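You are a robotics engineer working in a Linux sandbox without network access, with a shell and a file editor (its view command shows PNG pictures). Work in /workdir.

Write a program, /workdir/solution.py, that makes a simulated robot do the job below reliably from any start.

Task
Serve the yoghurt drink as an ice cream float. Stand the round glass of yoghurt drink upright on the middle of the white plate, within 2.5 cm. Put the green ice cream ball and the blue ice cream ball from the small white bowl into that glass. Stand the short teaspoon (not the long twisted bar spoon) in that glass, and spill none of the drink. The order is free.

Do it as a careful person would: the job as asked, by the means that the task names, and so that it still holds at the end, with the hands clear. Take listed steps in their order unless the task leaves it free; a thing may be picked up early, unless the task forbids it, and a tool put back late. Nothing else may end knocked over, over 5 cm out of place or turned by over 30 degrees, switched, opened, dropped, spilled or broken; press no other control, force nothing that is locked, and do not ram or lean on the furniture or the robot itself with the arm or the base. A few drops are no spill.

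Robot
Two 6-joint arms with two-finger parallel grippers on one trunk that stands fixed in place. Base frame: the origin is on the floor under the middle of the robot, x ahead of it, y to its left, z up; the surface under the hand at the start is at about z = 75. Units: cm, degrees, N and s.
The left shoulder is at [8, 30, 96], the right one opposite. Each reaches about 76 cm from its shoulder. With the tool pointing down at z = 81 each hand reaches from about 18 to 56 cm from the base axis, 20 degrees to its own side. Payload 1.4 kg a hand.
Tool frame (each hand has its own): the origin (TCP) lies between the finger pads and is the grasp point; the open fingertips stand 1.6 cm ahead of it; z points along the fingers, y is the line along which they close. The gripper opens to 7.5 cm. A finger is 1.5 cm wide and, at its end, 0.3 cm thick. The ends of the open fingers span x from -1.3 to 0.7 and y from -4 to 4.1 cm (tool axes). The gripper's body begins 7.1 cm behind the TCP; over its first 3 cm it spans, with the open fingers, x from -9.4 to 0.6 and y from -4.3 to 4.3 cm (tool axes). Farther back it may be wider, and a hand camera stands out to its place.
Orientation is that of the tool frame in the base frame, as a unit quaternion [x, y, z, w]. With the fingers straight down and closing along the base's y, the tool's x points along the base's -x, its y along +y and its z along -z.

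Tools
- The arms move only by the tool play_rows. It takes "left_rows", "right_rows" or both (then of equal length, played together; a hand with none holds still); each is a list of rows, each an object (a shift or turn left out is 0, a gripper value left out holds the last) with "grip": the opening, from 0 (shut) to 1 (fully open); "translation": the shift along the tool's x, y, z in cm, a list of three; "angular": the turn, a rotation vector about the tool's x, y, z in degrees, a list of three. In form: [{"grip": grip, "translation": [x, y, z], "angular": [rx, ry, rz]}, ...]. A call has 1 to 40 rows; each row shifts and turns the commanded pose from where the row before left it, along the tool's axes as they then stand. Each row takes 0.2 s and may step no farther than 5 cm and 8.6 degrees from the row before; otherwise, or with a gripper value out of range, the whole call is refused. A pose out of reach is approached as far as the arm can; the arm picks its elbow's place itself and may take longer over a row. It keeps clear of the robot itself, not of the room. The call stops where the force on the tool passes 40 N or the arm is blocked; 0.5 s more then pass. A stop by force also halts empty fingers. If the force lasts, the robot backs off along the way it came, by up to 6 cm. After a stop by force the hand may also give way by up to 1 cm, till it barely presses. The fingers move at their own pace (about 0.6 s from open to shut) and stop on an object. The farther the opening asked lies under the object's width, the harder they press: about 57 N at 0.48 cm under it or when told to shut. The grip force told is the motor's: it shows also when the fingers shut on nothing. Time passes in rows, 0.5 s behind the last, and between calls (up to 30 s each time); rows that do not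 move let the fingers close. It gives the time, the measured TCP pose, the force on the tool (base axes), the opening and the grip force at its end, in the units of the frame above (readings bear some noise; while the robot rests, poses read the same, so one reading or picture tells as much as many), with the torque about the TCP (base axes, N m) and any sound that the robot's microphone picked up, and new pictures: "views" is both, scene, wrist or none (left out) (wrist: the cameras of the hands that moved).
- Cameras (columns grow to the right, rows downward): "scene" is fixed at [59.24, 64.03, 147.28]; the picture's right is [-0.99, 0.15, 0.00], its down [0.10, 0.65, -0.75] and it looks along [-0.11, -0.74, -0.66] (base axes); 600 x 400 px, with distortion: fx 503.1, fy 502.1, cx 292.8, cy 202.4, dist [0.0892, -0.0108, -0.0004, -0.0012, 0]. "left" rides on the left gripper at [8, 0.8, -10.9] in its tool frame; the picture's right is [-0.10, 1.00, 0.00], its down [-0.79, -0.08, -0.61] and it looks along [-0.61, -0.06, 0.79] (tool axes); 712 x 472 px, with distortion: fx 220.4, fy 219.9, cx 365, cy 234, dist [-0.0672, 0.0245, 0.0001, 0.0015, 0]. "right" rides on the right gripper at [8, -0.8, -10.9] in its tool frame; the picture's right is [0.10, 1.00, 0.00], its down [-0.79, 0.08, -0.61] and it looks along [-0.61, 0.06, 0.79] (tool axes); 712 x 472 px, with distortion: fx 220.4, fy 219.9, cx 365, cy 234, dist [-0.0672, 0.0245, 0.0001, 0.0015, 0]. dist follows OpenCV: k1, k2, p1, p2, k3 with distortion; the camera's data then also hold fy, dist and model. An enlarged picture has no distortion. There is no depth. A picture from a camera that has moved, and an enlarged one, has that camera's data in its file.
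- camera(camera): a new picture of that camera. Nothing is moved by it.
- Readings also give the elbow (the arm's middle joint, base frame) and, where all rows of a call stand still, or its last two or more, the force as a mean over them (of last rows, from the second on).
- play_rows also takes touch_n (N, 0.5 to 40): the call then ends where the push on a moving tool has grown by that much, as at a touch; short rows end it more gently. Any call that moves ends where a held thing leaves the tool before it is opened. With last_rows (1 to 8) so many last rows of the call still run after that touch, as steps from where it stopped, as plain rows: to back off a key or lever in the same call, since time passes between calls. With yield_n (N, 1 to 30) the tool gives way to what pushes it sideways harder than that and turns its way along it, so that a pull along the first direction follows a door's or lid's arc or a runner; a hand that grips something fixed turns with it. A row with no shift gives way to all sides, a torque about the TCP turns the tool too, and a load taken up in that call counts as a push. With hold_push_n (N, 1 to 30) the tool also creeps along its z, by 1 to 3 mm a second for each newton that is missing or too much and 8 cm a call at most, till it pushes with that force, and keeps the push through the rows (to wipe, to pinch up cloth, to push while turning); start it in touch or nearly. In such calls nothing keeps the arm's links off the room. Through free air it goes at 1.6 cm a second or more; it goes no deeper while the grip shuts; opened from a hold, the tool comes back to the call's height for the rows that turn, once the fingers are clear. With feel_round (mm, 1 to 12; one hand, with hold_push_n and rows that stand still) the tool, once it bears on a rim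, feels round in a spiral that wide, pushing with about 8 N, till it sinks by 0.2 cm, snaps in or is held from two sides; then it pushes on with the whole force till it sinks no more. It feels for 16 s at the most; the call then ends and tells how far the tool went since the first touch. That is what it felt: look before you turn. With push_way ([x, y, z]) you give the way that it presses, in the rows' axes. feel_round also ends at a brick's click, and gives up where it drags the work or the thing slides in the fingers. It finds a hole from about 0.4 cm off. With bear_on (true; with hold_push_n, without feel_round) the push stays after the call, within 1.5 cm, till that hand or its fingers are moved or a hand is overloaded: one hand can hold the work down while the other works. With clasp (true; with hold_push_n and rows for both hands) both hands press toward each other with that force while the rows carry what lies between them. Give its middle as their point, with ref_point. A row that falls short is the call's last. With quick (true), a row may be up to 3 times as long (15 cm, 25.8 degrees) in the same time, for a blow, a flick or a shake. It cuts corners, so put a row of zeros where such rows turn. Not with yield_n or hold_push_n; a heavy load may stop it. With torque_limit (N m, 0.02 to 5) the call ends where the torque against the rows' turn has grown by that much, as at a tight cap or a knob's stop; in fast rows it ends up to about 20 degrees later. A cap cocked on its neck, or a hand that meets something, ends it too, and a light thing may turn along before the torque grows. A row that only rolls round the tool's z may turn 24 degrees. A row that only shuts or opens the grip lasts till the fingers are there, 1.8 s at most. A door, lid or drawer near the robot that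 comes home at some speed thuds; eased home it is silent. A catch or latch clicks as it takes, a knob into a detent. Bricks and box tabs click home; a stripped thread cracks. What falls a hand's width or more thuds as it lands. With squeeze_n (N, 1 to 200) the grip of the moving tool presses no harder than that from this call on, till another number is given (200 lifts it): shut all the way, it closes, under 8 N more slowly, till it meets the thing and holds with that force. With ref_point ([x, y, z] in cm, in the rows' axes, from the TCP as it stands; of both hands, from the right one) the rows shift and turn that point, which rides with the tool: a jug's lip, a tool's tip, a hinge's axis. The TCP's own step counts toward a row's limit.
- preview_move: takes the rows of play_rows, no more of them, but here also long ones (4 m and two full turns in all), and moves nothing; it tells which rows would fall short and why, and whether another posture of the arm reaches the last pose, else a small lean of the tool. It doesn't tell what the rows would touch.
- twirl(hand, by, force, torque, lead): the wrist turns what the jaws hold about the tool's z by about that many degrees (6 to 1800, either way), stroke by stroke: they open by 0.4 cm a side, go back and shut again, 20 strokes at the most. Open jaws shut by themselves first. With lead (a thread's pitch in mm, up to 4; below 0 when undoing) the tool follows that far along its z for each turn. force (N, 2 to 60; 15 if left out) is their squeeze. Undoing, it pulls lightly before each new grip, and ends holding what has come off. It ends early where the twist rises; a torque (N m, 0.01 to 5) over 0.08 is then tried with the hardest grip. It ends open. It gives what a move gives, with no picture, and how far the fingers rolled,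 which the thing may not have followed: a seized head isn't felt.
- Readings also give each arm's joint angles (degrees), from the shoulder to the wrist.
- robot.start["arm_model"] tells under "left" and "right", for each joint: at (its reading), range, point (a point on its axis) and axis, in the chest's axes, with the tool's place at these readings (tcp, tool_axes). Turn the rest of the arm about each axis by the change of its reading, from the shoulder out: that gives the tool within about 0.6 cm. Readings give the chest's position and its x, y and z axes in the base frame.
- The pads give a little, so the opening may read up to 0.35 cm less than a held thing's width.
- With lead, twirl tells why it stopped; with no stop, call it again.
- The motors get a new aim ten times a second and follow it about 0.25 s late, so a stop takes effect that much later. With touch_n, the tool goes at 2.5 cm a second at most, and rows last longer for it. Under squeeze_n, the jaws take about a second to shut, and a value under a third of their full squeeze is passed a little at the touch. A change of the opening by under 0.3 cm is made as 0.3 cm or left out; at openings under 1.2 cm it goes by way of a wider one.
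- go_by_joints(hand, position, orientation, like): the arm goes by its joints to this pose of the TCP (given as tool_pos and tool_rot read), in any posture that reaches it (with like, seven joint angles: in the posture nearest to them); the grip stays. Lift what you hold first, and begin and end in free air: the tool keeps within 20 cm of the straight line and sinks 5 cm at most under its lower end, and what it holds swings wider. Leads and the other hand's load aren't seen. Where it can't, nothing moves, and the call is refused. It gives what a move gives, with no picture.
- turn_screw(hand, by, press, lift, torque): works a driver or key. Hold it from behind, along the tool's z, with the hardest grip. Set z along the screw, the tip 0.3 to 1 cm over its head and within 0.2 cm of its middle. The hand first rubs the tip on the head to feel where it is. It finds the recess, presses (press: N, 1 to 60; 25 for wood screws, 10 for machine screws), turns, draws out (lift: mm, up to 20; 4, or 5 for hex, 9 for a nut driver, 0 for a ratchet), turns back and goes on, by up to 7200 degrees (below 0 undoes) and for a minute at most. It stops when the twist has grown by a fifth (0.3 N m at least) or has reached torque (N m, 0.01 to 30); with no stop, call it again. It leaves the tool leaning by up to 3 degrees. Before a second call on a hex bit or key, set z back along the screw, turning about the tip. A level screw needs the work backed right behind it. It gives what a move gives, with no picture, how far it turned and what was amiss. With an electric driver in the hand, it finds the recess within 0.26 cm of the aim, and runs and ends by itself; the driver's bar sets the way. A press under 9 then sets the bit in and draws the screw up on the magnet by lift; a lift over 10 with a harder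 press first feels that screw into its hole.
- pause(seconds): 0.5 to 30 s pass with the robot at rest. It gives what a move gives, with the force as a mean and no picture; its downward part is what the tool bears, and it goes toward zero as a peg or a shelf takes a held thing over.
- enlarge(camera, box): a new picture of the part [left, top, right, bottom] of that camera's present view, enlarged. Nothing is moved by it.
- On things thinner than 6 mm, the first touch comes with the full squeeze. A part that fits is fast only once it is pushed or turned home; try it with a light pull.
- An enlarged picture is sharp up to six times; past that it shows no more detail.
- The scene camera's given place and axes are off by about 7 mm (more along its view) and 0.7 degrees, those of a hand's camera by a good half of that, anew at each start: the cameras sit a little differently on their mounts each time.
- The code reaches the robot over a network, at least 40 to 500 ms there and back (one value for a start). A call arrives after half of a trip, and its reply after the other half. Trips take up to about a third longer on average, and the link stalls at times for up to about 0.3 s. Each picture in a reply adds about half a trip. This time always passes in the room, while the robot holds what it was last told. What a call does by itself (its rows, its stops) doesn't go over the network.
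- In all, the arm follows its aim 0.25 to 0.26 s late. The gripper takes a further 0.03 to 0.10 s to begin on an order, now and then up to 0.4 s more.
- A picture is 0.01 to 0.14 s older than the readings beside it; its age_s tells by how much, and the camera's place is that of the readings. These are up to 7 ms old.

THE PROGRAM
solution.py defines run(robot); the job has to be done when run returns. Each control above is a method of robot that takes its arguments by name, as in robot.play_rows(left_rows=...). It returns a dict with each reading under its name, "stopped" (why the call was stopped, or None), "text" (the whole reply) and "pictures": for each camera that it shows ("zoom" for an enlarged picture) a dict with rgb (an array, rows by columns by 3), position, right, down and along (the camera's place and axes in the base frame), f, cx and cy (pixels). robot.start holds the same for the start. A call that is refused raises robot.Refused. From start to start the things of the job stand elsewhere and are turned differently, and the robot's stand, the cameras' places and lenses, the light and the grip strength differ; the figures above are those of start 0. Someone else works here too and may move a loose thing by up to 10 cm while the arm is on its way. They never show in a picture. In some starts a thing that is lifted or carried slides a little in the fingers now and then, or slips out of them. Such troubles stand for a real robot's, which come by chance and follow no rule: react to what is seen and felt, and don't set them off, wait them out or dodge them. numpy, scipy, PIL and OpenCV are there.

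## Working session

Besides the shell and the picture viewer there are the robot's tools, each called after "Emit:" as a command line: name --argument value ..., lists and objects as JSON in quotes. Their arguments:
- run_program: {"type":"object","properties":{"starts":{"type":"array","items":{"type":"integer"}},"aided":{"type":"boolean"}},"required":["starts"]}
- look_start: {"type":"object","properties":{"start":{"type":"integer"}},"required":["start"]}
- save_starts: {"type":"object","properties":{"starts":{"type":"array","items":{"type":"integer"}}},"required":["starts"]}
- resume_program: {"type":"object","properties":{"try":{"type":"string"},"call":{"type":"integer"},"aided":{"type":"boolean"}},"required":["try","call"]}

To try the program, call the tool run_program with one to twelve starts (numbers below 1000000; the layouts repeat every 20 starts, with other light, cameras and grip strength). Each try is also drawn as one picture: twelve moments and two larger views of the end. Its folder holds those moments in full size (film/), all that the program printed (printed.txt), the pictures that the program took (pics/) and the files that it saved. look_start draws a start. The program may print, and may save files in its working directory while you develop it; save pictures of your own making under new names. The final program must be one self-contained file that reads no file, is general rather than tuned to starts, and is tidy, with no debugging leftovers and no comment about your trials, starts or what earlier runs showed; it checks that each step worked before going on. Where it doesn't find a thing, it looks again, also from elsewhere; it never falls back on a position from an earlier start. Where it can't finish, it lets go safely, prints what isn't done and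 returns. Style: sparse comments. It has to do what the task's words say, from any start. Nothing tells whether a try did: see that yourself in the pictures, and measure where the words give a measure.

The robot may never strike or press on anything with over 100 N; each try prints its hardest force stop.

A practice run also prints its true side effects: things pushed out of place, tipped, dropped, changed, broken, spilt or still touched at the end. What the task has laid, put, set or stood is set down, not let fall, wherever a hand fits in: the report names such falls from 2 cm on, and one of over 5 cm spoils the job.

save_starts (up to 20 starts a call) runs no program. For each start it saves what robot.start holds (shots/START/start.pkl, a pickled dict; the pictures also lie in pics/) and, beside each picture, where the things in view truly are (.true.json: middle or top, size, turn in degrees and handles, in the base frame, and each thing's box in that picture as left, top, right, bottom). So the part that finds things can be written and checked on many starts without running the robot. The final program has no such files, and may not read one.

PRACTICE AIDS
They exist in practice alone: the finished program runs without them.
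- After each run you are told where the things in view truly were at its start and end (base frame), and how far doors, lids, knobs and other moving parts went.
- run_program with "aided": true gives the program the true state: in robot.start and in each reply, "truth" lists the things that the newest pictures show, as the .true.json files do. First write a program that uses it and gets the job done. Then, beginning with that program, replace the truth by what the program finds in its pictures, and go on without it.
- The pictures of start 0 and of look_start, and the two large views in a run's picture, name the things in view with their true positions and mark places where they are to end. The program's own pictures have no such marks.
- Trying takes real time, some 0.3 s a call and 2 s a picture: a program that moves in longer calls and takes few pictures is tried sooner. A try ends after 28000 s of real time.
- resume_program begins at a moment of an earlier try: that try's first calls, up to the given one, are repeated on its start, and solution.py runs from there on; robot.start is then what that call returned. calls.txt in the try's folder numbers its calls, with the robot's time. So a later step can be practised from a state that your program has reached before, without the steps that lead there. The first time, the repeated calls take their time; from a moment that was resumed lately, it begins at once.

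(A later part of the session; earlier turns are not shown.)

```bash
cd /workdir && wc -l src/*.py && cat src/job.py
```

```text
  204 src/arm.py
   45 src/arm0.py
   96 src/arm1.py
  105 src/base.py
   81 src/dev.py
   19 src/e1.py
   28 src/e2.py
   31 src/e3.py
   40 src/e4.py
   71 src/e5.py
  147 src/find.py
   59 src/fit.py
  688 src/job.py
   88 src/room.py
  157 src/see.py
 1859 total


SHAPES = {'plate': plate_outline, 'bowl': bowl_outline, 'glass': glass_outline}
LIKELY = {'plate': 0.48, 'bowl': 0.42, 'glass': 0.5}
SURE = {'plate': 0.64, 'bowl': 0.52, 'glass': 0.58}
BALLS = ('green', 'blue')
GLASS_GRIP_H = 7.25
BALL_IN_HAND, BALL_OPENING, BALL_CAGE = np.array([-0.1, 0, 0.9]), 3.6, 2.75
SPOON_GRIP, SPOON_OPENING, TIP_CORNER = 4.4, 3.2, np.array([-0.6, 0, 1.6])
TRIES = 7


def turn_by(degrees):
    return rotvec(np.radians(degrees) * UP)


def apart(a, b):
    return np.linalg.norm(flat(a - b))


class HeldGlass:
    """The glass's foot and axis in the tool frame, and the hand's unread tilt."""

    def __init__(self, arm, look, foot):
        self.arm, self.origin = arm, foot
        self.note(look, foot)
        self.unread = look.tool.T @ arm.R

    def note(self, look, foot):
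        self.foot, self.axis = look.tool.T @ (foot - look.tcp), look.tool.T @ UP

    def follow(self, look):
        tilt = np.cross(look.tool @ self.axis, UP)[:2]
        foot, tilt, score = look.measure(glass_outline, look.tcp + look.tilted(tilt).tool @ self.foot, 0.8, tilt)
        log_fit(look, 'glass', foot, tilt, score)  #D
        if score > LIKELY['glass']:
            self.note(look.tilted(tilt), foot)
            log('held', self.foot, self.axis)  #D

    def upright(self, yaw):
        """For a heading of the hand: its orientation as read, and the way from it to the foot."""
        R = rotvec(np.cross(self.arm.R @ self.axis, UP)) @ self.arm.R
        R = turn_by(yaw - heading((R @ self.unread)[:, 2])) @ R
        return R @ self.unread, R @ self.foot


class SpoonGrasp(NamedTuple):
    """along counts from the spoon's middle toward its bowl; with sense 1 the bowl is on the camera's side."""
    arm: Arm
    along: float
    slant: float
    sense: int = 1
    bank: float = 0

    def pose(self, centre, way):
        c, s = np.cos(np.radians(self.slant)), np.sin(np.radians(self.slant))
        x, z = c * self.sense * way + s * UP, s * self.sense * way - c * UP
        R = rotvec(np.radians(self.bank) * way) @ np.c_[x, np.cross(z, x), z]
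        return centre + self.along * way - R @ TIP_CORNER, R


class Job:
    def __init__(self, robot):
        self.robot, self.room = robot, Room()
        self.arms = [Arm(robot, 'right'), Arm(robot, 'left')]
        self.scene_error = np.zeros(3)
        self.last_seen, self.tried = {}, {name: [] for name in (*BALLS, 'spoon')}
        self.lifted, self.released, self.done, self.changed = set(), set(), set(), False

    def take(self, arm):
        for other in self.arms:
            if other is not arm:
                other.park()
        return arm

    def travel(self, arm, p, R, load=None, **options):
        q = arm.solve(p, R)
        if q is None:
            raise Trouble('a place is out of reach')
        body = hand_points(arm.width)
        self.take(arm).swing(q, body if load is None else np.vstack([body, load]), **options)

    def seize(self, arm, name, *squeeze):
        arm.seize(name, *squeeze)
        self.lifted.add(name)
        self.changed = True

    def deliver(self, arm, action, put_back=None):
        """Tries action for as long as the hand has its load; failing that, puts the load back."""
        name = arm.held
        for attempt in [action] * 3 + [put_back or (lambda: self.put_back(arm))] * 2:
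            try:
                return attempt()
            except Trouble as trouble:
                print(f'{TITLES[name]} is not there yet: {trouble}')
                log('trouble', trouble)  #D
                if not (arm.held and arm.holds(name)):
                    arm.held, self.last_seen[name] = None, flat(arm.p) + TABLE * UP
                    return None
        arm.lower(arm.p, TABLE, step=0.8)
        arm.release(1.5)

    def put_back(self, arm):
        p, R = arm.took
        arm.rise(22 if arm.held == 'spoon' else 13)
        self.travel(arm, p + 9 * UP, R)
        arm.reach(p + 1.5 * UP, step=0.8)
        arm.lower(p, p[2] - 0.5)
        arm.relax()
        arm.release(1.2)

    # Finding things

    def scene(self):
        return View(self.robot.camera(camera='scene')['pictures']['scene'])

    def overviews(self):
        """The counter from the fixed camera, then from the hands, turned several ways."""
        for arm in self.arms:
            arm.park()
        yield self.scene()
        for turn in (35, 0, 65):
            for arm in self.arms:
                self.take(arm).fold(turn)
                yield arm.look()

    def guesses(self, name):
        for view in self.overviews():
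            by_hand = isinstance(view, Look)
            plan = Plan(view, cell=0.3 if by_hand and name in SHAPES else 0.2)
            if name in BALLS:
                score = 1.5 * plan.ball(name, TABLE + BALL_R + 0.4)
            else:
                score = plan.spoon()[0] if name == 'spoon' else getattr(plan, name)()
            for value, xy in plan.peaks(score, 2, 6.0):
                log('guess', name, round(value, 2), xy, rel(name, xy))  #D
                if value > 0.4:
                    yield np.r_[xy, TABLE] - (0 if by_hand else self.scene_error)

    def vantage(self, target, distance, steepest, aside, arms):
        """An arm and a pose from which its camera shows target."""
        arms = [arm for arm in self.arms if arm.held] or arms or self.arms
        for pitch in range(steepest, 60, 10):
            for arm in sorted(arms, key=lambda a: np.linalg.norm(target - a.base) + (12 if a.parked else 0)):
                for turn in (aside, 0, 25, -25, 50, -50):
                    R = tool_frame(heading(target - arm.base) + turn, pitch)
                    p = target - distance * R[:, 2]
                    p[2] = max(p[2], TABLE + (22 if arm.held == 'spoon' else 18.5 if 'spoon' in self.lifted else 14))
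                    if self.room.clearance(p + hand_points(OPEN) @ R.T, ('clutter',)) > 2.5 and arm.solve(p, R) is not None:
                        return arm, p, R
        return None

    def looks(self, places, distance=17, steepest=12, aside=0, arms=None):
        """Each place that a hand can get to see, with that arm and its picture."""
        for place in places:
            found = self.vantage(place, distance, steepest, aside, arms)
            if found:
                arm, p, R = found
                self.travel(arm, p, R, grip=None if arm.held else OPEN)
                yield place, arm, arm.look()

    def measure(self, look, name, reaches, near=None, **options):
        """Updates where a round thing is. Gives the look with its tilt mended, or None."""
        fits = []
        for reach in reaches:
            foot, tilt, score = look.measure(SHAPES[name], self.room.at[name] if near is None else near, reach, **options)
            log_fit(look, name, foot, tilt, score)  #D
            if score > LIKELY[name] and -2.5 < foot[2] - TABLE < 3.5:
                fits.append((score, foot, tilt))
                if score > SURE[name]:
                    break
        if not fits:
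            return None
        _, self.room.at[name], tilt = max(fits, key=lambda fit: fit[0])
        return look.tilted(tilt)

    def find(self, name, steepest=12, aside=0):
        """Brings a hand's camera over a round thing and measures it."""
        known = [self.room.at[name]] if name in self.room.at else []
        for place, _, look in self.looks(itertools.chain(known, self.guesses(name)), 15 if name == 'bowl' else 17, steepest, aside):
            look = self.measure(look, name, (2.0, 5.0), near=flat(place) + (TABLE + 0.5) * UP)
            if look:
                return look
        self.room.at.pop(name, None)
        raise Trouble(f'{TITLES[name]} was not found')

    def survey(self):
        for arm in self.arms:
            arm.park()
        plan = Plan(self.scene())
        for name in SHAPES:
            value, xy = plan.peaks(getattr(plan, name)(), 1)[0]
            log('survey', name, round(value, 2), xy, rel(name, xy))  #D
            if value > 0.5:
                self.room.at[name] = np.r_[xy, TABLE]
        seen = self.room.at.get('plate')
        self.find('plate')
        if seen is not None and apart(seen, self.room.at['plate']) < 5:
            self.scene_error = flat(seen - self.room.at['plate'])
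            for name in set(self.room.at) - {'plate'}:
                self.room.at[name] = self.room.at[name] - self.scene_error

    # The glass

    def glass_grasp(self, foot):
        """The arm and the steepest side grasp that reach the glass with some way to spare."""
        for spare, pitch in [(1.6, pitch) for pitch in range(45, 66, 3)] + [(0.7, pitch) for pitch in range(63, 73, 3)] + [(-0.5, 72)]:
            for arm in sorted(self.arms, key=lambda a: np.linalg.norm(foot - a.base)):
                for turn in (0, 15, -15, 30, -30, 45, -45):
                    R = tool_frame(heading(foot - arm.base) + turn, pitch)
                    p, ahead = foot + (GLASS_GRIP_H + 0.65 / np.sin(np.radians(pitch))) * UP, unit(flat(R[:, 2]))
                    way = np.array([p - back * R[:, 2] + hand_points(OPEN) @ R.T for back in (0, 4, 8)])
                    if self.room.clearance(way, ('glass', 'plate')).min() > 1.5 and all(
                            arm.solve(p + d, R) is not None for d in (spare * ahead, (spare - 1) * ahead + 6 * UP, 2 * UP - 12 * R[:, 2])):
                        return arm, R, p - foot
        raise Trouble('the glass is out of reach')

    def grasp_glass(self):
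        if 'glass' not in self.room.at:
            self.find('glass')
        foot = self.room.at['glass']
        arm, R, grip = self.glass_grasp(foot)
        self.travel(arm, foot + grip - 12 * R[:, 2] + 2 * UP, R, grip=OPEN)
        for back, reach, leeway in ((6.5, 2.0, 5.0), (3.0, 1.0, 2.0), (0.0, 0.7, 1.5), (0.0, 0.5, 1.5)):
            if not self.measure(arm.look(), 'glass', (reach, 5.0)):
                arm.rise(15)
                self.find('glass')
                raise Trouble('the glass was not where it had been seen')
            if apart(self.room.at['glass'], foot) > leeway:
                raise Trouble('the glass has moved')
            foot = self.room.at['glass']
            if np.linalg.norm(foot + grip - back * R[:, 2] - arm.p) > 0.3:
                arm.reach(foot + grip - back * R[:, 2], step=1.5 if back else 0.6, within=0.5 if back else 0.2)
        self.seize(arm, 'glass', 35)
        look = self.measure(arm.look(), 'glass', (0.5, 1.5))
        if not look:
            self.release_glass(arm)
            raise Trouble('the glass does not show in the hand')
        return HeldGlass(arm, look, self.room.at.pop('glass'))

    def release_glass(self, arm):
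        arm.release(OPEN)
        arm.shift(2.5 * UP - 1.0 * unit(flat(arm.R[:, 2])), step=0.6)
        arm.shift(5 * UP - 3.0 * unit(flat(arm.R[:, 2])))

    def glass_route(self, glass, spot):
        """The heading and the height with which the held glass gets to spot most freely."""
        arm, choices = glass.arm, []
        now = heading(arm.R[:, 2])
        level, hang = glass.upright(now)
        body = np.vstack([hand_points(arm.width) @ level.T, hang + glass_points()])
        for turn in heading(spot - arm.base) - now + np.array([0, -10, 10, -20, 20, -30, 30, -45, 45, -60, 60]):
            end = spot - turn_by(turn) @ hang
            if all(arm.solve(end + rise * UP, turn_by(turn) @ level) is not None for rise in (0, 3)):
                gap = self.room.clearance(end + body @ turn_by(turn).T, ('plate',))
                choices.append((min(gap, 3.5) - 0.02 * len(choices), turn, end))
        if not choices:
            raise Trouble('its place is out of reach')
        gap, turn, end = max(choices, key=lambda choice: choice[0])
        lowest = max(spot[2], glass.origin[2] + PLATE_FLOOR * (apart(arm.p, end) > 12)) - hang[2] + 2.6
        for height in lowest + np.arange(0, 10, 0.8):
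            way = [flat(arm.p + s * (end - arm.p)) + height * UP + body @ turn_by(s * turn).T for s in np.linspace(0, 1, 25)]
            if self.room.clearance(np.array(way), ('plate',)).min() > min(1.5, gap):
                break
        return now + turn, height

    def step_glass(self, glass, by, yaw, step):
        """Moves the laden hand by what the readings call for, since its sag changes on the way."""
        arm = glass.arm
        arm.shift(by, glass.upright(yaw)[0] @ arm.R.T @ arm.aim_R, step=step, turn=2.0)

    def carry_glass(self, glass, to_plate):
        arm = glass.arm
        for _ in range(16):
            look = arm.look()
            glass.follow(look)
            spot = self.room.at['plate'] + PLATE_FLOOR * UP if to_plate else glass.origin
            foot = arm.p + arm.R @ glass.unread.T @ glass.foot
            if to_plate and apart(foot, spot) < 3.5:
                tilt = arm.R @ logrot(glass.unread.T)
                look = look.hiding(arm.p + arm.R @ glass.foot + glass_points() @ rotvec(np.cross(UP, arm.R @ glass.axis)).T)
                look = self.measure(look, 'plate', (1.5, 5.0), tilt=tilt[:2], lean=3.0)
                if not look:
                    self.place_from_scene('plate')
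                    continue
                if np.linalg.norm(logrot(look.tool @ glass.unread @ arm.R.T)) > np.radians(4):
                    glass.unread = look.tool.T @ arm.R
                spot = self.room.at['plate'] + PLATE_FLOOR * UP
            yaw, height = self.glass_route(glass, spot)
            goal = spot - glass.upright(yaw)[1]
            if apart(goal, arm.p) < 1.3 and abs(yaw - heading(arm.R[:, 2])) < 12:
                return self.set_glass_down(glass, spot)
            now, here = heading(arm.R[:, 2]), arm.p - 0.5 * unit(flat(arm.R[:, 2]))
            for _ in range(7):
                if arm.p[2] < height - 0.5:
                    self.step_glass(glass, (flat(here) + height * UP - arm.p).clip(-1, [1, 1, 2.5]), now, 0.5)
            share = 1 / np.ceil(apart(goal, arm.p) / 10)
            self.step_glass(glass, share * flat(goal - arm.p) + (height - arm.p[2]) * UP, now + share * (yaw - now), 1.2)
        raise Trouble('it did not come to its place')

    def place_from_scene(self, name):
        plan = Plan(self.scene())
        value, xy = plan.peaks(getattr(plan, name)(), 1)[0]
        spot = np.r_[xy, self.room.at[name][2]] - self.scene_error
        if value < 0.4 or apart(spot, self.room.at[name]) < 2:
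            raise Trouble(f'{TITLES[name]} does not show')
        self.room.at[name] = spot

    def set_glass_down(self, glass, spot):
        """Aims short by the arm's sideways sag, which springs back as the glass is set down."""
        arm, yaw = glass.arm, heading(glass.arm.R[:, 2])
        goal = spot - glass.upright(yaw)[1] + 0.8 * flat(arm.p - arm.aim).clip(-1, 1)
< truncated lines 330-420 >
...              log('ball grasp', arm.side, round(value, 2), 'z', R[:, 2], 'x', R[:, 0], 'tilt', round(R[2, 1], 2))  #D
                return arm, R
        raise Trouble(f'{TITLES[colour]} is out of reach')

    def track_ball(self, arm, colour, in_bowl, reach, leeway):
        """The hand's place for gripping the ball. One that the bowl's rim hides is placed by the bowl."""
        ball, bowl, look = self.room.at[colour], self.room.at.get('bowl'), arm.look()
        if in_bowl:
            look = self.measure(look, 'bowl', (reach, 5.0))
            if look:
                self.room.at[colour] = ball + self.room.at['bowl'] - bowl
                self.spot_balls_in_bowl(look)
        elif not self.spot_ball(look, colour, ball, leeway, height=0.6):
            look = None
        if not look or apart(self.room.at[colour], ball) > leeway:
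            raise Trouble(f'{TITLES[colour]} is not where it was')
        return self.room.at[colour] - look.tool @ BALL_IN_HAND

    def pick_ball(self, colour):
        in_bowl = self.find_ball(colour)
        arm, R = self.ball_grasp(colour)
        self.travel(arm, self.room.at[colour] - R @ BALL_IN_HAND + 10 * UP, R, grip=BALL_OPENING)
        self.tried[colour].append(R)
        arm.reach(self.track_ball(arm, colour, in_bowl, 1.5, 4.0) + 3.2 * UP, step=1.2, within=0.4)
        goal = self.track_ball(arm, colour, in_bowl, 0.8, 1.5)
        arm.reach(goal + 0.6 * UP, step=0.5, within=0.3, slack=1.1)
        log('at ball', arm.p - goal)  #D
        if arm.p[2] > goal[2] + 1.4 or apart(arm.p, goal) > 0.8:
            raise Trouble(f'the fingers did not get round {TITLES[colour]}')
        arm.grip(BALL_CAGE, wait=2, squeeze_n=6)
        arm.reach(np.r_[arm.p[:2], goal[2]], step=0.3, within=0.25, slack=1.2)
        if not in_bowl:
            arm.lower(arm.p, goal[2] - 1.0)
        log('at ball', arm.p - goal)  #D
        arm.look()  #D
        self.seize(arm, colour, 6, (2.0, 1.68))
        del self.room.at[colour]
        return arm

    def drop_ball(self, arm):
        arm.rise()
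        top = self.room.at['glass'] + 9.2 * UP
        for pitch in (17, 24, 31, 38, 45):
            R = tool_frame(heading(top - arm.base), pitch)
            spot = unit(flat(R[:, 2])) * (pitch - 15) * 0.035 - R @ BALL_IN_HAND
            if all(arm.solve(top + spot + R[:, 2] * 2 + rise * UP, R) is not None for rise in (0, 7)):
                break
        self.travel(arm, top + spot + (8 if 'spoon' in self.lifted else 5) * UP, R, step=1.5)
        for rise, reach, leeway in ((1.8, 2.0, 4.0), (-1.7, 0.7, 1.5)):
            self.face_glass(arm, reach, leeway)
            log_truth(arm.held)  #D
            arm.reach(self.room.at['glass'] + spot + (9.2 + rise) * UP, step=0.7, within=0.3)
        self.face_glass(arm, 0.5, 1.5)
        log_truth(arm.held)  #D
        miss = arm.p - self.room.at['glass'] - spot
        if apart(miss, 0) > 1.3 or miss[2] > 9.2:
            raise Trouble('it did not get into the mouth of the glass')
        arm.release(0.8)
        arm.shift(7 * UP, step=0.8)

    def add_ball(self, colour):
        arm = self.pick_ball(colour)
        self.deliver(arm, lambda: self.drop_ball(arm))

    # The spoon

    def spot_spoon(self, look, near, reach, least, headings=range(0, 360, 6)):
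        plan = Plan.around(look, near, reach + 11, 0.125)
        score, headings = plan.spoon(near[2], headings)
        i, j = np.unravel_index((score * (plan.distance(near) < reach)).argmax(), score.shape)
        log_spoon(look, np.array([plan.x[i], plan.y[j], near[2]]), headings[i, j], score[i, j])  #D
        if score[i, j] < least:
            return None
        self.last_seen['spoon'] = np.array([plan.x[i], plan.y[j], near[2]])
        return self.last_seen['spoon'], turn_by(headings[i, j])[:, 0]

    def find_spoon(self):
        known = [self.last_seen.pop('spoon')] if 'spoon' in self.last_seen else []
        for place, arm, look in self.looks(itertools.chain(known, self.guesses('spoon'))):
            spoon = self.spot_spoon(look, place, 13, 0.48)
            if spoon:
                beyond = spoon[0] + 14 * unit(flat(spoon[0] - arm.base))
                self.room.map_clutter([look] + [found[2] for found in self.looks([beyond], 20, 22, arms=[arm])], *spoon)
                log_clutter(self.room)  #D
                return spoon
        raise Trouble('the teaspoon was not found')

    def spoon_grasps(self, turning):
        """Grasps by the handle's end to stand the spoon, or nearer its middle to lay it down better."""
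        arms = sorted(self.arms, key=lambda a: a.parked)
        if not turning:
            return [SpoonGrasp(arm, -SPOON_GRIP, slant) for slant in (25, 20, 15, 10) for arm in arms]
        return [SpoonGrasp(arm, along, slant, sense, bank) for along, bank in ((-1, 0), (-SPOON_GRIP, 0), (-1, 11), (-1, -11), (-1, 18), (-1, -18))
                for slant in (0, -12, 12, -24, 24) for arm in arms for sense in (1, -1)]

    def hand_fits(self, grasp, spoon, spare):
        (p, R), hand = grasp.pose(*spoon), hand_points(SPOON_OPENING)
        out = unit(flat(p - grasp.arm.base))
        return (self.room.clearance(p + hand[hand[:, 2] < -2] @ R.T) > 1.2 + spare
                and all(grasp.arm.solve(p + d, R) is not None for d in (spare * out - UP, spare * out + 11 * UP, -spare * out)))

    def spoon_entry(self, grasp):
        """The hand's orientation with the held spoon standing in the glass."""
        arm, foot, choices = grasp.arm, self.room.at['glass'], []
        for lean in (15, 21):
            for turn in (0, 15, -15, 30, -30, 45, -45, 60, -60):
                R = tool_frame(heading(foot - arm.base) + turn, 90 - grasp.slant - lean)
                p, back = foot + 11 * UP, -unit(flat(R[:, 2]))
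                gap = self.room.clearance(p + hand_points(SPOON_OPENING) @ R.T, ('glass', 'clutter'))
                if gap > 1.8 and all(arm.solve(p + d, R) is not None for d in (-UP, 13 * UP, 13 * UP + 8 * back)):
                    choices.append((min(gap, 4) - abs(turn) / 60 - lean / 10, R))
        return max(choices, key=lambda choice: choice[0])[1] if choices else None

    def better_place(self, grasp, spoon, spare):
        """Where grasp can lay the spoon so that it can then be taken by the handle's end."""
        enders = [g for g in self.spoon_grasps(False) if g.slant >= 20 and self.spoon_entry(g) is not None]
        moves = [(turn, np.array([x, y, 0])) for turn in range(-160, 161, 20) for x in (-8, -4, 0, 4, 8, 12) for y in (-8, -4, 0, 4, 8)]
        for turn, by in sorted(moves, key=lambda move: abs(move[0]) / 15 + np.linalg.norm(move[1]))[1:]:
            centre, way = spoon[0] + by, turn_by(turn) @ spoon[1]
            carried = [(spoon[0] + share * by + 4 * UP, turn_by(share * turn) @ spoon[1]) for share in (1 / 3, 2 / 3)]
            if (self.room.clearance(spoon_points(centre + 0.5 * UP, way)) > 3 and self.hand_fits(grasp, (centre, way), spare + 0.5)
                    and all(self.room.clearance(spoon_points(*pose)) > 1.5 and self.hand_fits(grasp, pose, spare) for pose in carried)
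                    and any(all(self.hand_fits(g, (centre, turn_by(k) @ way), 1.5) for k in (-9, 9)) for g in enders)):
                return centre, way
        return None

    def track_spoon(self, arm, spoon, reach, turn):
        seen = self.spot_spoon(arm.look(), spoon[0], reach, 0.38, heading(spoon[1]) + np.linspace(-turn, turn, 17))
        if not seen:
            raise Trouble('the teaspoon is not where it was')
        self.room.shift_clutter(seen[0] - spoon[0])
        return seen

    def hover_over_spoon(self, spoon):
        """Brings a hand over the spoon. Gives the grasp, the spoon as seen from there, and where to lay it if need be."""
        def serves(grasp, turning, spare):
            if not self.hand_fits(grasp, spoon, spare):
                return None
            return self.better_place(grasp, spoon, spare) if turning else self.spoon_entry(grasp)
        for turning in (False, True):
            for grasp in sorted(self.spoon_grasps(turning), key=self.tried['spoon'].count):
                if self.tried['spoon'].count(grasp) < 2 and serves(grasp, turning, 0.6) is not None:
                    p, R = grasp.pose(*spoon)
                    self.travel(grasp.arm, p + 10 * UP, R, grip=SPOON_OPENING)
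                    spoon = self.track_spoon(grasp.arm, spoon, 5.5, 20)
                    use = serves(grasp, turning, 0.2)
                    log('spoon plan', grasp.arm.side, grasp[1:], turning, use if turning else use is not None)  #D
                    if use is not None:
                        return grasp, spoon, use if turning else None
        raise Trouble('the teaspoon is out of reach')

    def pick_spoon(self, grasp, spoon):
        """Gives the ends of its handle and of its bowl in the tool frame."""
        arm = grasp.arm
        for rise in (3.5, 1.5):
            p, R = grasp.pose(*spoon)
            arm.shift(p + (rise + self.room.ground(p) - TABLE) * UP - arm.p, R, step=1.0)
            if rise > 2:
                spoon = self.track_spoon(arm, spoon, 1.8, 8)
        touched = arm.lower(p, p[2] - 2.0)
        log('spoon touch', touched, arm.p - p)  #D
        arm.look()  #D
        if arm.p[2] > p[2] + self.room.ground(p) - TABLE + 3.0:
            raise Trouble('the fingers did not get down to the teaspoon')
        self.seize(arm, 'spoon', 30)
        axis = R.T @ unit(spoon[1] + 0.09 * UP)
        return TIP_CORNER + R.T @ (0.5 * UP) + (np.array([[-0.5], [0.5]]) * SPOON_L - grasp.along) * axis

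    def lift_spoon(self, arm, ends, height):
        """Draws it out from under the robot's platform first."""
        under = PLATFORM[1, 0] + 2.5 - (arm.p + ends @ arm.R.T)[:, 0].min()
        if under > 0 and arm.p[2] < PLATFORM[1, 2]:
            arm.shift([under, 0, 2.0], step=0.8)
        arm.rise(height)

    def lay_spoon(self, grasp, ends, place):
        arm, (p, R) = grasp.arm, grasp.pose(*place)
        self.lift_spoon(arm, ends, 6.5)
        arm.shift(p + 5 * UP - arm.p, R, turn=5.0)
        arm.shift(-3 * UP, step=1.0)
        arm.lower(p, p[2] - 2.0)
        arm.relax()
        arm.release(SPOON_OPENING)
        self.last_seen['spoon'] = place[0]
        arm.rise()

    def stand_spoon(self, grasp, ends):
        arm, entry, tip = grasp.arm, self.spoon_entry(grasp), ends[1]
        self.lift_spoon(arm, ends, 14 if arm.R[2, 2] < -0.85 else 24)
        if entry is None:
            raise Trouble('the glass is out of reach')
        back = -unit(flat(entry[:, 2]))
        self.travel(arm, self.room.at['glass'] + 11.5 * UP + 8 * back - entry @ tip, entry, load=ends, step=2.0)
        for behind, reach, leeway in ((4.0, 2.0, 4.0), (0.2, 1.0, 1.5)):
            look = self.face_glass(arm, reach, leeway)
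            log_truth('spoon')  #D
            goal = self.room.at['glass'] + behind * back - look.tool @ tip
            arm.reach(goal + 11.3 * UP, step=1.0, within=0.3)
        if arm.lower(goal, goal[2] + 7.2, step=0.7):
            raise Trouble('it met the rim')
        self.face_glass(arm, 0.7, 1.5)
        log_truth('spoon')  #D
        arm.shift(goal + 0.8 * back + 2.2 * UP - arm.p, step=0.5)
        touched = arm.lower(goal + 0.8 * back, goal[2] - 1.5, step=0.45)
        log('spoon in', touched, arm.p - goal)  #D
        if arm.p[2] > goal[2] + 2.5:
            raise Trouble('it did not reach the bottom')
        arm.relax()
        arm.look()  #D
        log_truth('spoon')  #D
        arm.release(2.3)
        self.released.add('spoon')
        arm.shift(2.5 * back + 3.5 * UP, step=0.7)
        arm.shift(2 * back + (TABLE + 19 - arm.p[2]) * UP)

    def add_spoon(self):
        for _ in range(2):
            grasp, spoon, place = self.hover_over_spoon(self.find_spoon())
            self.tried['spoon'].append(grasp)
            ends = self.pick_spoon(grasp, spoon)
            self.tried['spoon'].clear()
            if place is None:
                return self.deliver(grasp.arm, lambda: self.stand_spoon(grasp, ends))
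            self.deliver(grasp.arm, lambda: self.lay_spoon(grasp, ends, place))

    # The whole job

    def inspect(self):
        """Looks at the glass, from up to three sides, and notes what is where it belongs."""
        offsets = []
        self.done.discard('glass')
        for steepest, aside in ((17, 0), (37, 35), (27, -35)):
            look = self.find('glass', steepest, aside)
            foot = self.room.at['glass']
            log('afloat', [round(look.afloat(colour, foot), 2) for colour in BALLS], 'handle', round(look.handle(foot), 2), sorted(self.lifted))  #D
            self.done |= {colour for colour in BALLS if colour in self.lifted and look.afloat(colour, foot) > 0.3}
            if 'spoon' in self.lifted and look.handle(foot) > (0.2 if 'spoon' in self.released else 0.3):
                self.done.add('spoon')
            if self.measure(look.hiding(foot + glass_points()), 'plate', (1.5, 4.0), near=foot - PLATE_FLOOR * UP, height=0.4, lean=1.0):
                offsets.append(apart(foot, self.room.at['plate']))
                log('off the middle', foot - self.room.at['plate'])  #D
            if offsets and np.mean(offsets) < (1.5 if len(offsets) == 1 else 1.9):
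                self.done.add('glass')
            if self.done >= self.lifted:
                break
        if not offsets:
            self.room.at.pop('plate', None)

    def attempt(self, step, *args):
        try:
            step(*args)
        except Trouble as trouble:
            print(f'trying again: {trouble}')
            log('trouble', trouble)  #D
        for arm in self.arms:
            try:
                arm.rise()
            except Trouble as trouble:
                print(trouble)

    def serve(self):
        """Gives the things that did not get to their places."""
        steps = {'glass': (self.place_glass,), 'green': (self.add_ball, 'green'), 'blue': (self.add_ball, 'blue'), 'spoon': (self.add_spoon,)}
        tries = dict.fromkeys(steps, 0)
        self.attempt(self.survey)
        while True:
            left = [name for name in steps if name not in self.done and tries[name] < TRIES and (name == 'glass' or 'glass' in self.room.at)]
            if not left:
                return [name for name in steps if name not in self.done]
            name = min(set(left) & set(BALLS), key=lambda colour: (tries[colour], BALLS.index(colour))) if left[0] in BALLS else left[0]
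            tries[name] += 1
            self.attempt(*steps[name])
            if self.changed:
                self.changed = False
                self.attempt(self.inspect)


def run(robot):
    robot = Spy(robot)  #D
    job = Job(robot)
    left = job.serve()
    for arm in job.arms:
        job.attempt(arm.park)
    for name in left:
        print(f'not done: {TITLES[name]} is not seen', 'on the middle of the plate' if name == 'glass' else 'in the glass')
    robot.done()  #D
```

```bash
cd /workdir && cat src/arm.py && cat src/dev.py
```

```text
FOLDED = np.array([0, 5, 88, 80, 90, 0.0])
OPEN = 7.5
WIDTHS = {'glass': (5.5, 7.35), 'green': (1.2, 2.9), 'blue': (1.2, 2.9), 'spoon': (0.09, 2.9)}
TITLES = {'glass': 'the glass', 'green': 'the green ball', 'blue': 'the blue ball', 'spoon': 'the teaspoon', 'plate': 'the plate', 'bowl': 'the bowl'}


class Trouble(Exception):
    """An attempt did not work out; the step may be tried again."""


def heading(v):
    return np.degrees(np.arctan2(v[1], v[0]))


def flat(v):
    return np.array([v[0], v[1], 0.0])


def eased(count):
    s = np.arange(1, count + 1) / count
    return 0.5 * s + 0.25 * (1 - np.cos(np.pi * s))


class Arm:
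    """aim is the commanded pose; p and R are the pose as read, which trails it."""

    def __init__(self, robot, side):
        start = robot.start
        self.robot, self.side = robot, side
        self.kin = Kinematics(start['arm_model'][side], start['chest position'], start['chest axes'])
        self.base, self.parked, self.held, self.took = self.kin.point[0], False, None, None
        self.read(start)
        self.aim, self.aim_R = self.p, self.R
        view = View(start['pictures'][side])
        self.mount = {'p': self.R.T @ (view.p - self.p), 'R': self.R.T @ view.R, 'error': np.zeros(4), 'score': 0.0}
        self.calibrate(start['pictures'][side])

    def read(self, reply):
        self.p = np.array(reply[self.side + '_tool_pos'], float)
        self.R = Rot.from_quat(reply[self.side + '_tool_rot']).as_matrix()
        self.q = np.array(reply[self.side + '_joint angles'], float)[self.kin.live]
        self.width, self.force = reply[self.side + '_gripper_width'], reply[self.side + '_finger_force']

    def calibrate(self, pic):
        error, score = Look(pic, dict(self.mount, error=np.zeros(4)), self.width).mount_error()
        if score > max(self.mount['score'], 0.4):
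            self.mount.update(error=error, score=score)

    def look(self):
        pic = self.robot.camera(camera=self.side)['pictures'][self.side]
        if self.width > OPEN - 0.1 and self.mount['score'] < 0.85:
            self.calibrate(pic)
        return Look(pic, self.mount, self.width)

    def send(self, poses, grip=None, **options):
        rows, p, R = [], self.aim, self.aim_R
        for p1, R1 in poses:
            rows.append({'translation': (R.T @ (p1 - p)).tolist(), 'angular': np.degrees(logrot(R.T @ R1)).tolist()})
            p, R = p1, R1
        if grip is not None:
            rows[0]['grip'] = min(grip / OPEN, 1.0)
        try:
            reply = self.robot.play_rows(**{self.side + '_rows': rows}, **options)
        except self.robot.Refused as refusal:
            raise Trouble(f'the {self.side} arm was refused a move: {refusal}')
        self.read(reply)
        log_move(self, reply, p, R, len(rows))  #D
        self.aim, self.aim_R, self.parked = p, R, False
        if reply['stopped']:
            self.settle(reply['stopped'])
        if 'out of reach' in reply['text'] and self.held != 'glass':
            if np.linalg.norm(p - self.p) > 2.5 or np.linalg.norm(logrot(R.T @ self.R)) > 0.15:
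                self.settle('it fell short')
            self.aim, self.aim_R = self.p, self.R

    def settle(self, why):
        """After a stop the robot aims at the pose that it has."""
        self.read(self.robot.pause(seconds=1.0))
        self.aim, self.aim_R = self.p, self.R
        raise Trouble(f'the {self.side} arm halted: {why}')

    def play(self, poses, grip=None, **options):
        for i in range(0, len(poses), 40):
            self.send(poses[i:i + 40], grip, **options)
            if self.held and not self.holds(self.held):
                raise Trouble(f'the {self.side} hand lost its load')
            lag = self.p - self.aim
            if self.held != 'glass' and max(lag[2], np.hypot(*lag[:2])) > 2.4:
                self.relax()
                raise Trouble(f'the {self.side} hand met something')

    def line(self, by, R, step, turn):
        w = np.zeros(3) if R is None else logrot(self.aim_R.T @ R)
        count = max(1, int(np.ceil(max(np.linalg.norm(by) / step, np.degrees(np.linalg.norm(w)) / turn))))
        return [(self.aim + np.asarray(by) * s, self.aim_R @ rotvec(w * s)) for s in eased(count)]

    def shift(self, by, R=None, step=1.5, turn=4.0):
        self.play(self.line(by, R, step, turn))

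    def relax(self):
        """Takes the command back to where the hand is, so that it no longer presses."""
        self.send(self.line(self.p - self.aim, self.R, 1.0, 3.0))

    def grip(self, width, wait=0, **options):
        self.play([(self.aim, self.aim_R)] * (1 + wait), grip=width, **options)

    def holds(self, name):
        return WIDTHS[name][0] < self.width < WIDTHS[name][1] and self.force > 0.7

    def seize(self, name, squeeze, widths=(0,)):
        """Closes to each of the widths in turn till the fingers bear."""
        before = self.width
        for width in widths:
            self.grip(width, wait=5, squeeze_n=squeeze)
            if self.force > 1.8:
                break
        if not self.holds(name):
            self.grip(before, wait=2)
            raise Trouble(f'{TITLES[name]} was missed')
        self.held, self.took = name, (self.p, self.R)

    def release(self, by):
        self.held = None
        self.grip(self.width + by, wait=3)

    def rise(self, height=13.0):
        """Goes straight up or, where the joints do not allow that, up by the shoulder."""
        by = (TABLE + height - self.p[2]) * UP
        if by[2] < 1:
            return
        q = self.joints()
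        if self.kin.inverse(self.aim + by, self.aim_R, q, margin=1.0)[1] < 0.5:
            return self.shift(by, step=1.0)
        raised = [q - np.array([0, angle, 0, 0, 0, 0]) for angle in range(2, 40, 2)]
        self.play(self.path(q, min(raised, key=lambda r: abs(self.kin.forward(r)[0][2] - TABLE - height)), 0, 1.2))

    def reach(self, p, step=1.5, within=0.15, slack=1.7):
        """Goes straight till the reading is at p, without winding the command up by more than slack."""
        self.shift(p - self.p, step=step)
        for _ in range(3):
            if np.linalg.norm(p - self.p) < within or np.linalg.norm(self.aim + p - 2 * self.p) > slack:
                break
            self.shift(p - self.p, step=step)

    def lower(self, xy, lowest, step=0.4):
        """Goes down over xy till the hand bears on something (True) or is at lowest."""
        light, firm = (-0.3, 0.9) if self.held == 'glass' else (0.6, 1.4)
        stalls, moving = 0, False
        for _ in range(int((self.p[2] - lowest) / step) + 14):
            before = self.p[2]
            self.shift(np.r_[np.clip(0.6 * (xy[:2] - self.p[:2]), -0.4, 0.4) * (stalls == 0), -step], step=0.3)
            followed, lag = before - self.p[2] > 0.4 * step, self.p[2] - self.aim[2]
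            moving, stalls = moving or followed, 0 if followed else stalls + 1
            if lag > firm or (lag > light and stalls >= (2 if moving else 4)):
                return True
            if self.p[2] < lowest:
                break
        return False

    def solve(self, p, R):
        """Joint angles for a pose, or None."""
        turn = heading(p - 20 * R[:, 2] - self.base) * self.kin.axis[0, 2]
        seeds = [np.array([turn, 30, 90, 20, 90, roll]) for roll in (-80, 0, 80)]
        seed = max(seeds, key=lambda q: np.trace(self.kin.forward(q)[1].T @ R))
        q, miss = self.kin.inverse(p, R, seed, margin=4.0)
        return q if miss < 0.1 else None

    def joints(self):
        return self.kin.inverse(self.aim, self.aim_R, self.q, margin=0.0)[0]

    def path(self, q0, q1, arch, step):
        def poses(shares):
            return [self.kin.forward(q0 + (q1 - q0) * s - np.array([0, arch, 0, 0, 0, 0]) * np.sin(np.pi * s) ** 0.7)[:2] for s in shares]
        fine = poses(np.linspace(0, 1, 25).clip(0, 0.9999))
        size = max(max(np.linalg.norm(a[0] - b[0]) / step, np.degrees(np.linalg.norm(logrot(a[1].T @ b[1]))) / 5.2) for a, b in zip(fine, fine[1:]))
        return poses(eased(int(24 * size) + 1).clip(0, 1 - 1e-9))

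    def swing(self, q, body, step=3.0, **options):
        """Goes by the joints, arching the way till body (tool-frame points) stays above the things on the counter."""
        if self.parked:
            self.fold(q[0])
        for arch in (0, 5, 10, 15, 20):
            poses = self.path(self.joints(), q, arch, step)
            heights = [(p + body @ R.T)[:, 2].min() for p, R in poses]
            if min(heights) >= min(TABLE + 12, heights[0] - 0.3, heights[-1] - 0.3):
                break
        self.play(poses, **options)

    def fold(self, turn=None):
        q = self.joints()
        folded = np.r_[q[0], FOLDED[1:]]
        if np.abs(q - folded).max() > 12:
            self.parked = False
            self.swing(folded, hand_points(self.width))
        if turn is not None and abs(turn - q[0]) > 2:
            self.play(self.path(self.joints(), np.r_[turn, FOLDED[1:]], 0, 3.0))
        self.parked = False

    def park(self):
        if not self.parked:
            self.fold(-50)
            self.parked = True


import time, pickle
np.set_printoptions(precision=2, suppress=True, linewidth=200)
TRUTH, SPY, FITS = {}, [], []
NAMES = {'plate': 'side plate', 'bowl': 'small bowl', 'glass': 'round glass', 'spoon': 'teaspoon', 'green': 'green ice cream ball', 'blue': 'blue ice cream ball'}
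MOVES = open('moves.txt', 'w')


class Spy:
    def __init__(self, robot):
        self.robot, self.start, self.Refused, self.n, self.t, self.spent = robot, robot.start, robot.Refused, 0, 0, {}
        self.t0 = time.time()
        self.note(robot.start)
        SPY.append(self)

    def note(self, r):
        for t in r.get('truth', []):
            TRUTH[t['name']] = t
        self.t = r.get('time', self.t)
        return r

    def __getattr__(self, name):
        def call(**kw):
            t0 = time.time()
            r = self.note(getattr(self.robot, name)(**kw))
            self.n += 1
            a = self.spent.setdefault(name, [0, 0]); a[0] += 1; a[1] += time.time() - t0
            return r
        return call

    def done(self):
        log('spent', {k: (v[0], round(v[1])) for k, v in self.spent.items()}, round(time.time() - self.t0))


def log(*a):
    line = f'[{SPY[0].n} {SPY[0].t:.0f}s] ' + ' '.join(str(x) for x in a)
    MOVES.write(line + '\n'); MOVES.flush()
    if a[0] in ('spent',):
        print(line)


def rel(name, p):
    t = TRUTH.get(NAMES[name])
    if not t:
        return ''
    c = np.array(t['centre'], float)
    if name not in ('green', 'blue'):
        c[2] = t['foot_top_z'][0]
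    return 'd=' + str(np.array(p) - c[:len(p)])


def log_truth(name):
    t = TRUTH.get(NAMES[name])
    if t:
        log('   TRUE', name, t['centre'], 'yaw', t['yaw'], 'tilt', t['tilt'], t['foot_top_z'])


def log_move(arm, r, p, R, n):
    extra = [l[:160] for l in r['text'].split('\n') if not l.startswith(('time', 'left_', 'right_', 'chest')) and 'allow a turn' not in l]
    MOVES.write(f"    . {SPY[0].n} {arm.side[0]} n={n} p={arm.p} lag={arm.p - p} {np.degrees(logrot(arm.R @ R.T)).round(1)} F={r[arm.side + '_wrist_force']} w={arm.width} {r[arm.side + '_finger_force']} {r['stopped'] or ''} {extra or ''}\n")


def keep(look, **kw):
    FITS.append(dict(n=SPY[0].n, tcp=look.tcp, tool=look.tool, p=look.p, R=look.R, width=look.width, open=np.packbits(look.open), truth={k: TRUTH.get(v) for k, v in NAMES.items()}, **kw))
    pickle.dump(FITS, open('fits.pkl', 'wb'))


def log_fit(look, name, foot, tilt, score, value=None):
    log('fit', name, foot, 'tilt', np.degrees(tilt).round(1), 'score', round(score, 2), '' if value is None else round(value, 2), rel(name, foot), 'tcp', look.tcp)
    keep(look, name=name, foot=foot, tilt=tilt, score=score, px=look.debug[0][0][look.debug[0][3]])


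def log_spoon(look, c, h, score):
    t = TRUTH.get('teaspoon')
    log('fit spoon', c, round(h), 'score', round(score, 2), rel('spoon', c), round((h - t['yaw'] + 180) % 360 - 180) if t else '', 'tcp', look.tcp)
    keep(look, name='spoon', foot=c, tilt=(0, 0), heading=h, score=score, px=look.project(spoon_points(c + 0.7 * UP, rotvec(np.radians(h) * UP)[:, 0])))


def log_clutter(room):
    pickle.dump(room.clutter, open(f'clutter{SPY[0].n}.pkl', 'wb'))
```

```bash
cd /workdir && sed -n 328,424p src/job.py
```

```text
            glass.arm.release(OPEN)

    def face_glass(self, arm, reach, leeway):
        """Measures the glass from a hand that brings something."""
        foot = self.room.at['glass']
        look = self.measure(arm.look(), 'glass', (reach, 5.0))
        if not look:
            arm.rise(24 if arm.held == 'spoon' else 15)
            self.find('glass')
        if not look or apart(self.room.at['glass'], foot) > leeway:
            raise Trouble('the glass has moved')
        return look

    # The balls

    def spot_ball(self, look, colour, near, reach, height=0.1):
        """Measures a ball near a place, if it shows; height tells how well its level is known."""
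        plan = Plan.around(look, near, reach + 5, 0.1 if reach < 8 else 0.15)
        score = plan.ball(colour, near[2]) * (plan.distance(near) < reach)
        if 'glass' in self.room.at:
            score *= plan.distance(look.on_plane(look.project(self.room.at['glass'] + DRINK_H * UP), near[2])) > DRINK_R
        value, xy = plan.peaks(score, 1)[0]
        centre, _, score = look.measure(ball_outline(colour), np.r_[xy, near[2]], 0.2 + height, height=height, lean=0.01)
        log_fit(look, colour, centre, (0, 0), score, value)  #D
        if value > 0.15 and score > 0.4:
            self.room.at[colour] = centre
            return True
        return False

    def spot_balls_in_bowl(self, look):
        for colour in BALLS:
            if colour not in self.done:
                self.spot_ball(look, colour, self.room.at['bowl'] + (BOWL_FLOOR + BALL_R) * UP, 4.0)

    def find_ball(self, colour):
        """Tells whether it lies in the bowl."""
        def elsewhere(places):
            for place, _, look in self.looks(places):
                if self.spot_ball(look, colour, flat(place) + (TABLE + BALL_R + 0.8) * UP, 16, height=0.8):
                    self.last_seen[colour] = flat(self.room.at[colour]) + TABLE * UP
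                    return apart(self.room.at[colour], self.room.at.get('bowl', 0)) > BOWL_R
            return False
        for name in BALLS:
            self.room.at.pop(name, None)
        if colour in self.last_seen and elsewhere([self.last_seen.pop(colour)]):
            return False
        self.room.at.pop(colour, None)
        for steepest, aside in ((12, 0), (2, 40), (22, -40)):
            self.spot_balls_in_bowl(self.find('bowl', steepest, aside))
            if colour in self.room.at:
                return True
        if elsewhere(itertools.chain([self.room.at[name] for name in ('glass', 'bowl') if name in self.room.at], self.guesses(colour))):
            return False
        raise Trouble(f'{TITLES[colour]} was not found')

    def ball_grasp(self, colour):
        """The arm and the orientation whose fingers get round the ball most freely, unlike those that failed."""
        ball = self.room.at[colour]
        frames = np.array([(turn, pitch, roll) for pitch in range(0, 46, 5) for turn in (range(-180, 180, 15) if pitch else [0])
                           for roll in range(-180, 180, 10) if np.sin(np.radians(pitch)) * abs(np.sin(np.radians(roll))) < 0.25])
        turn, pitch, roll = frames.T
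        awkward = np.abs((turn - roll + 180) % 360 - 180) / 600 + pitch * (1 - np.cos(np.radians(turn))) / 150 + (pitch - 15).clip(0) / 50
        wide, caged = (hand_points(width) - BALL_IN_HAND for width in (BALL_OPENING, BALL_CAGE))
        choices = []
        for arm in self.arms:
            Rs = np.array([tool_frame(heading(ball - arm.base) + frame[0], *frame[1:]) for frame in frames])
            above, there = ball + 0.6 * UP + wide @ Rs.transpose(0, 2, 1), ball + caged @ Rs.transpose(0, 2, 1)
            near = np.minimum(*(self.room.clearance(pts, (colour, 'clutter')) for pts in (above, there + 0.15 * UP)))
            far = self.room.clearance(there[:, caged[:, 2] < -5], set(self.room.at) - {'glass'} | {'clutter'})
            value = 1.5 * np.minimum(near, 0.5) + 0.5 * np.minimum(far - 2.5, 0) - 2 * np.abs(Rs[:, 2, 1]) - awkward - 0.3 * arm.parked
            for R in self.tried[colour]:
                value -= 0.7 * (np.einsum('nij,ij->n', Rs, R) > 1 + 2 * np.cos(np.radians(25)))
            choices += [(value[k], arm, Rs[k]) for k in np.flatnonzero((near > -1.0) & (far > 0.5))]
        for value, arm, R in sorted(choices, key=lambda choice: -choice[0]):
            if all(arm.solve(ball - R @ BALL_IN_HAND + rise * UP + 0.7 * R[:, 2], R) is not None for rise in (0, 11)):
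                log('ball grasp', arm.side, round(value, 2), 'z', R[:, 2], 'x', R[:, 0], 'tilt', round(R[2, 1], 2))  #D
                return arm, R
        raise Trouble(f'{TITLES[colour]} is out of reach')

    def track_ball(self, arm, colour, in_bowl, reach, leeway):
        """The hand's place for gripping the ball. One that the bowl's rim hides is placed by the bowl."""
        ball, bowl, look = self.room.at[colour], self.room.at.get('bowl'), arm.look()
        if in_bowl:
            look = self.measure(look, 'bowl', (reach, 5.0))
            if look:
                self.room.at[colour] = ball + self.room.at['bowl'] - bowl
                self.spot_balls_in_bowl(look)
        elif not self.spot_ball(look, colour, ball, leeway, height=0.6):
            look = None
        if not look or apart(self.room.at[colour], ball) > leeway:
            raise Trouble(f'{TITLES[colour]} is not where it was')
        return self.room.at[colour] - look.tool @ BALL_IN_HAND

    def pick_ball(self, colour):
        in_bowl = self.find_ball(colour)
        arm, R = self.ball_grasp(colour)
        self.travel(arm, self.room.at[colour] - R @ BALL_IN_HAND + 10 * UP, R, grip=BALL_OPENING)
```

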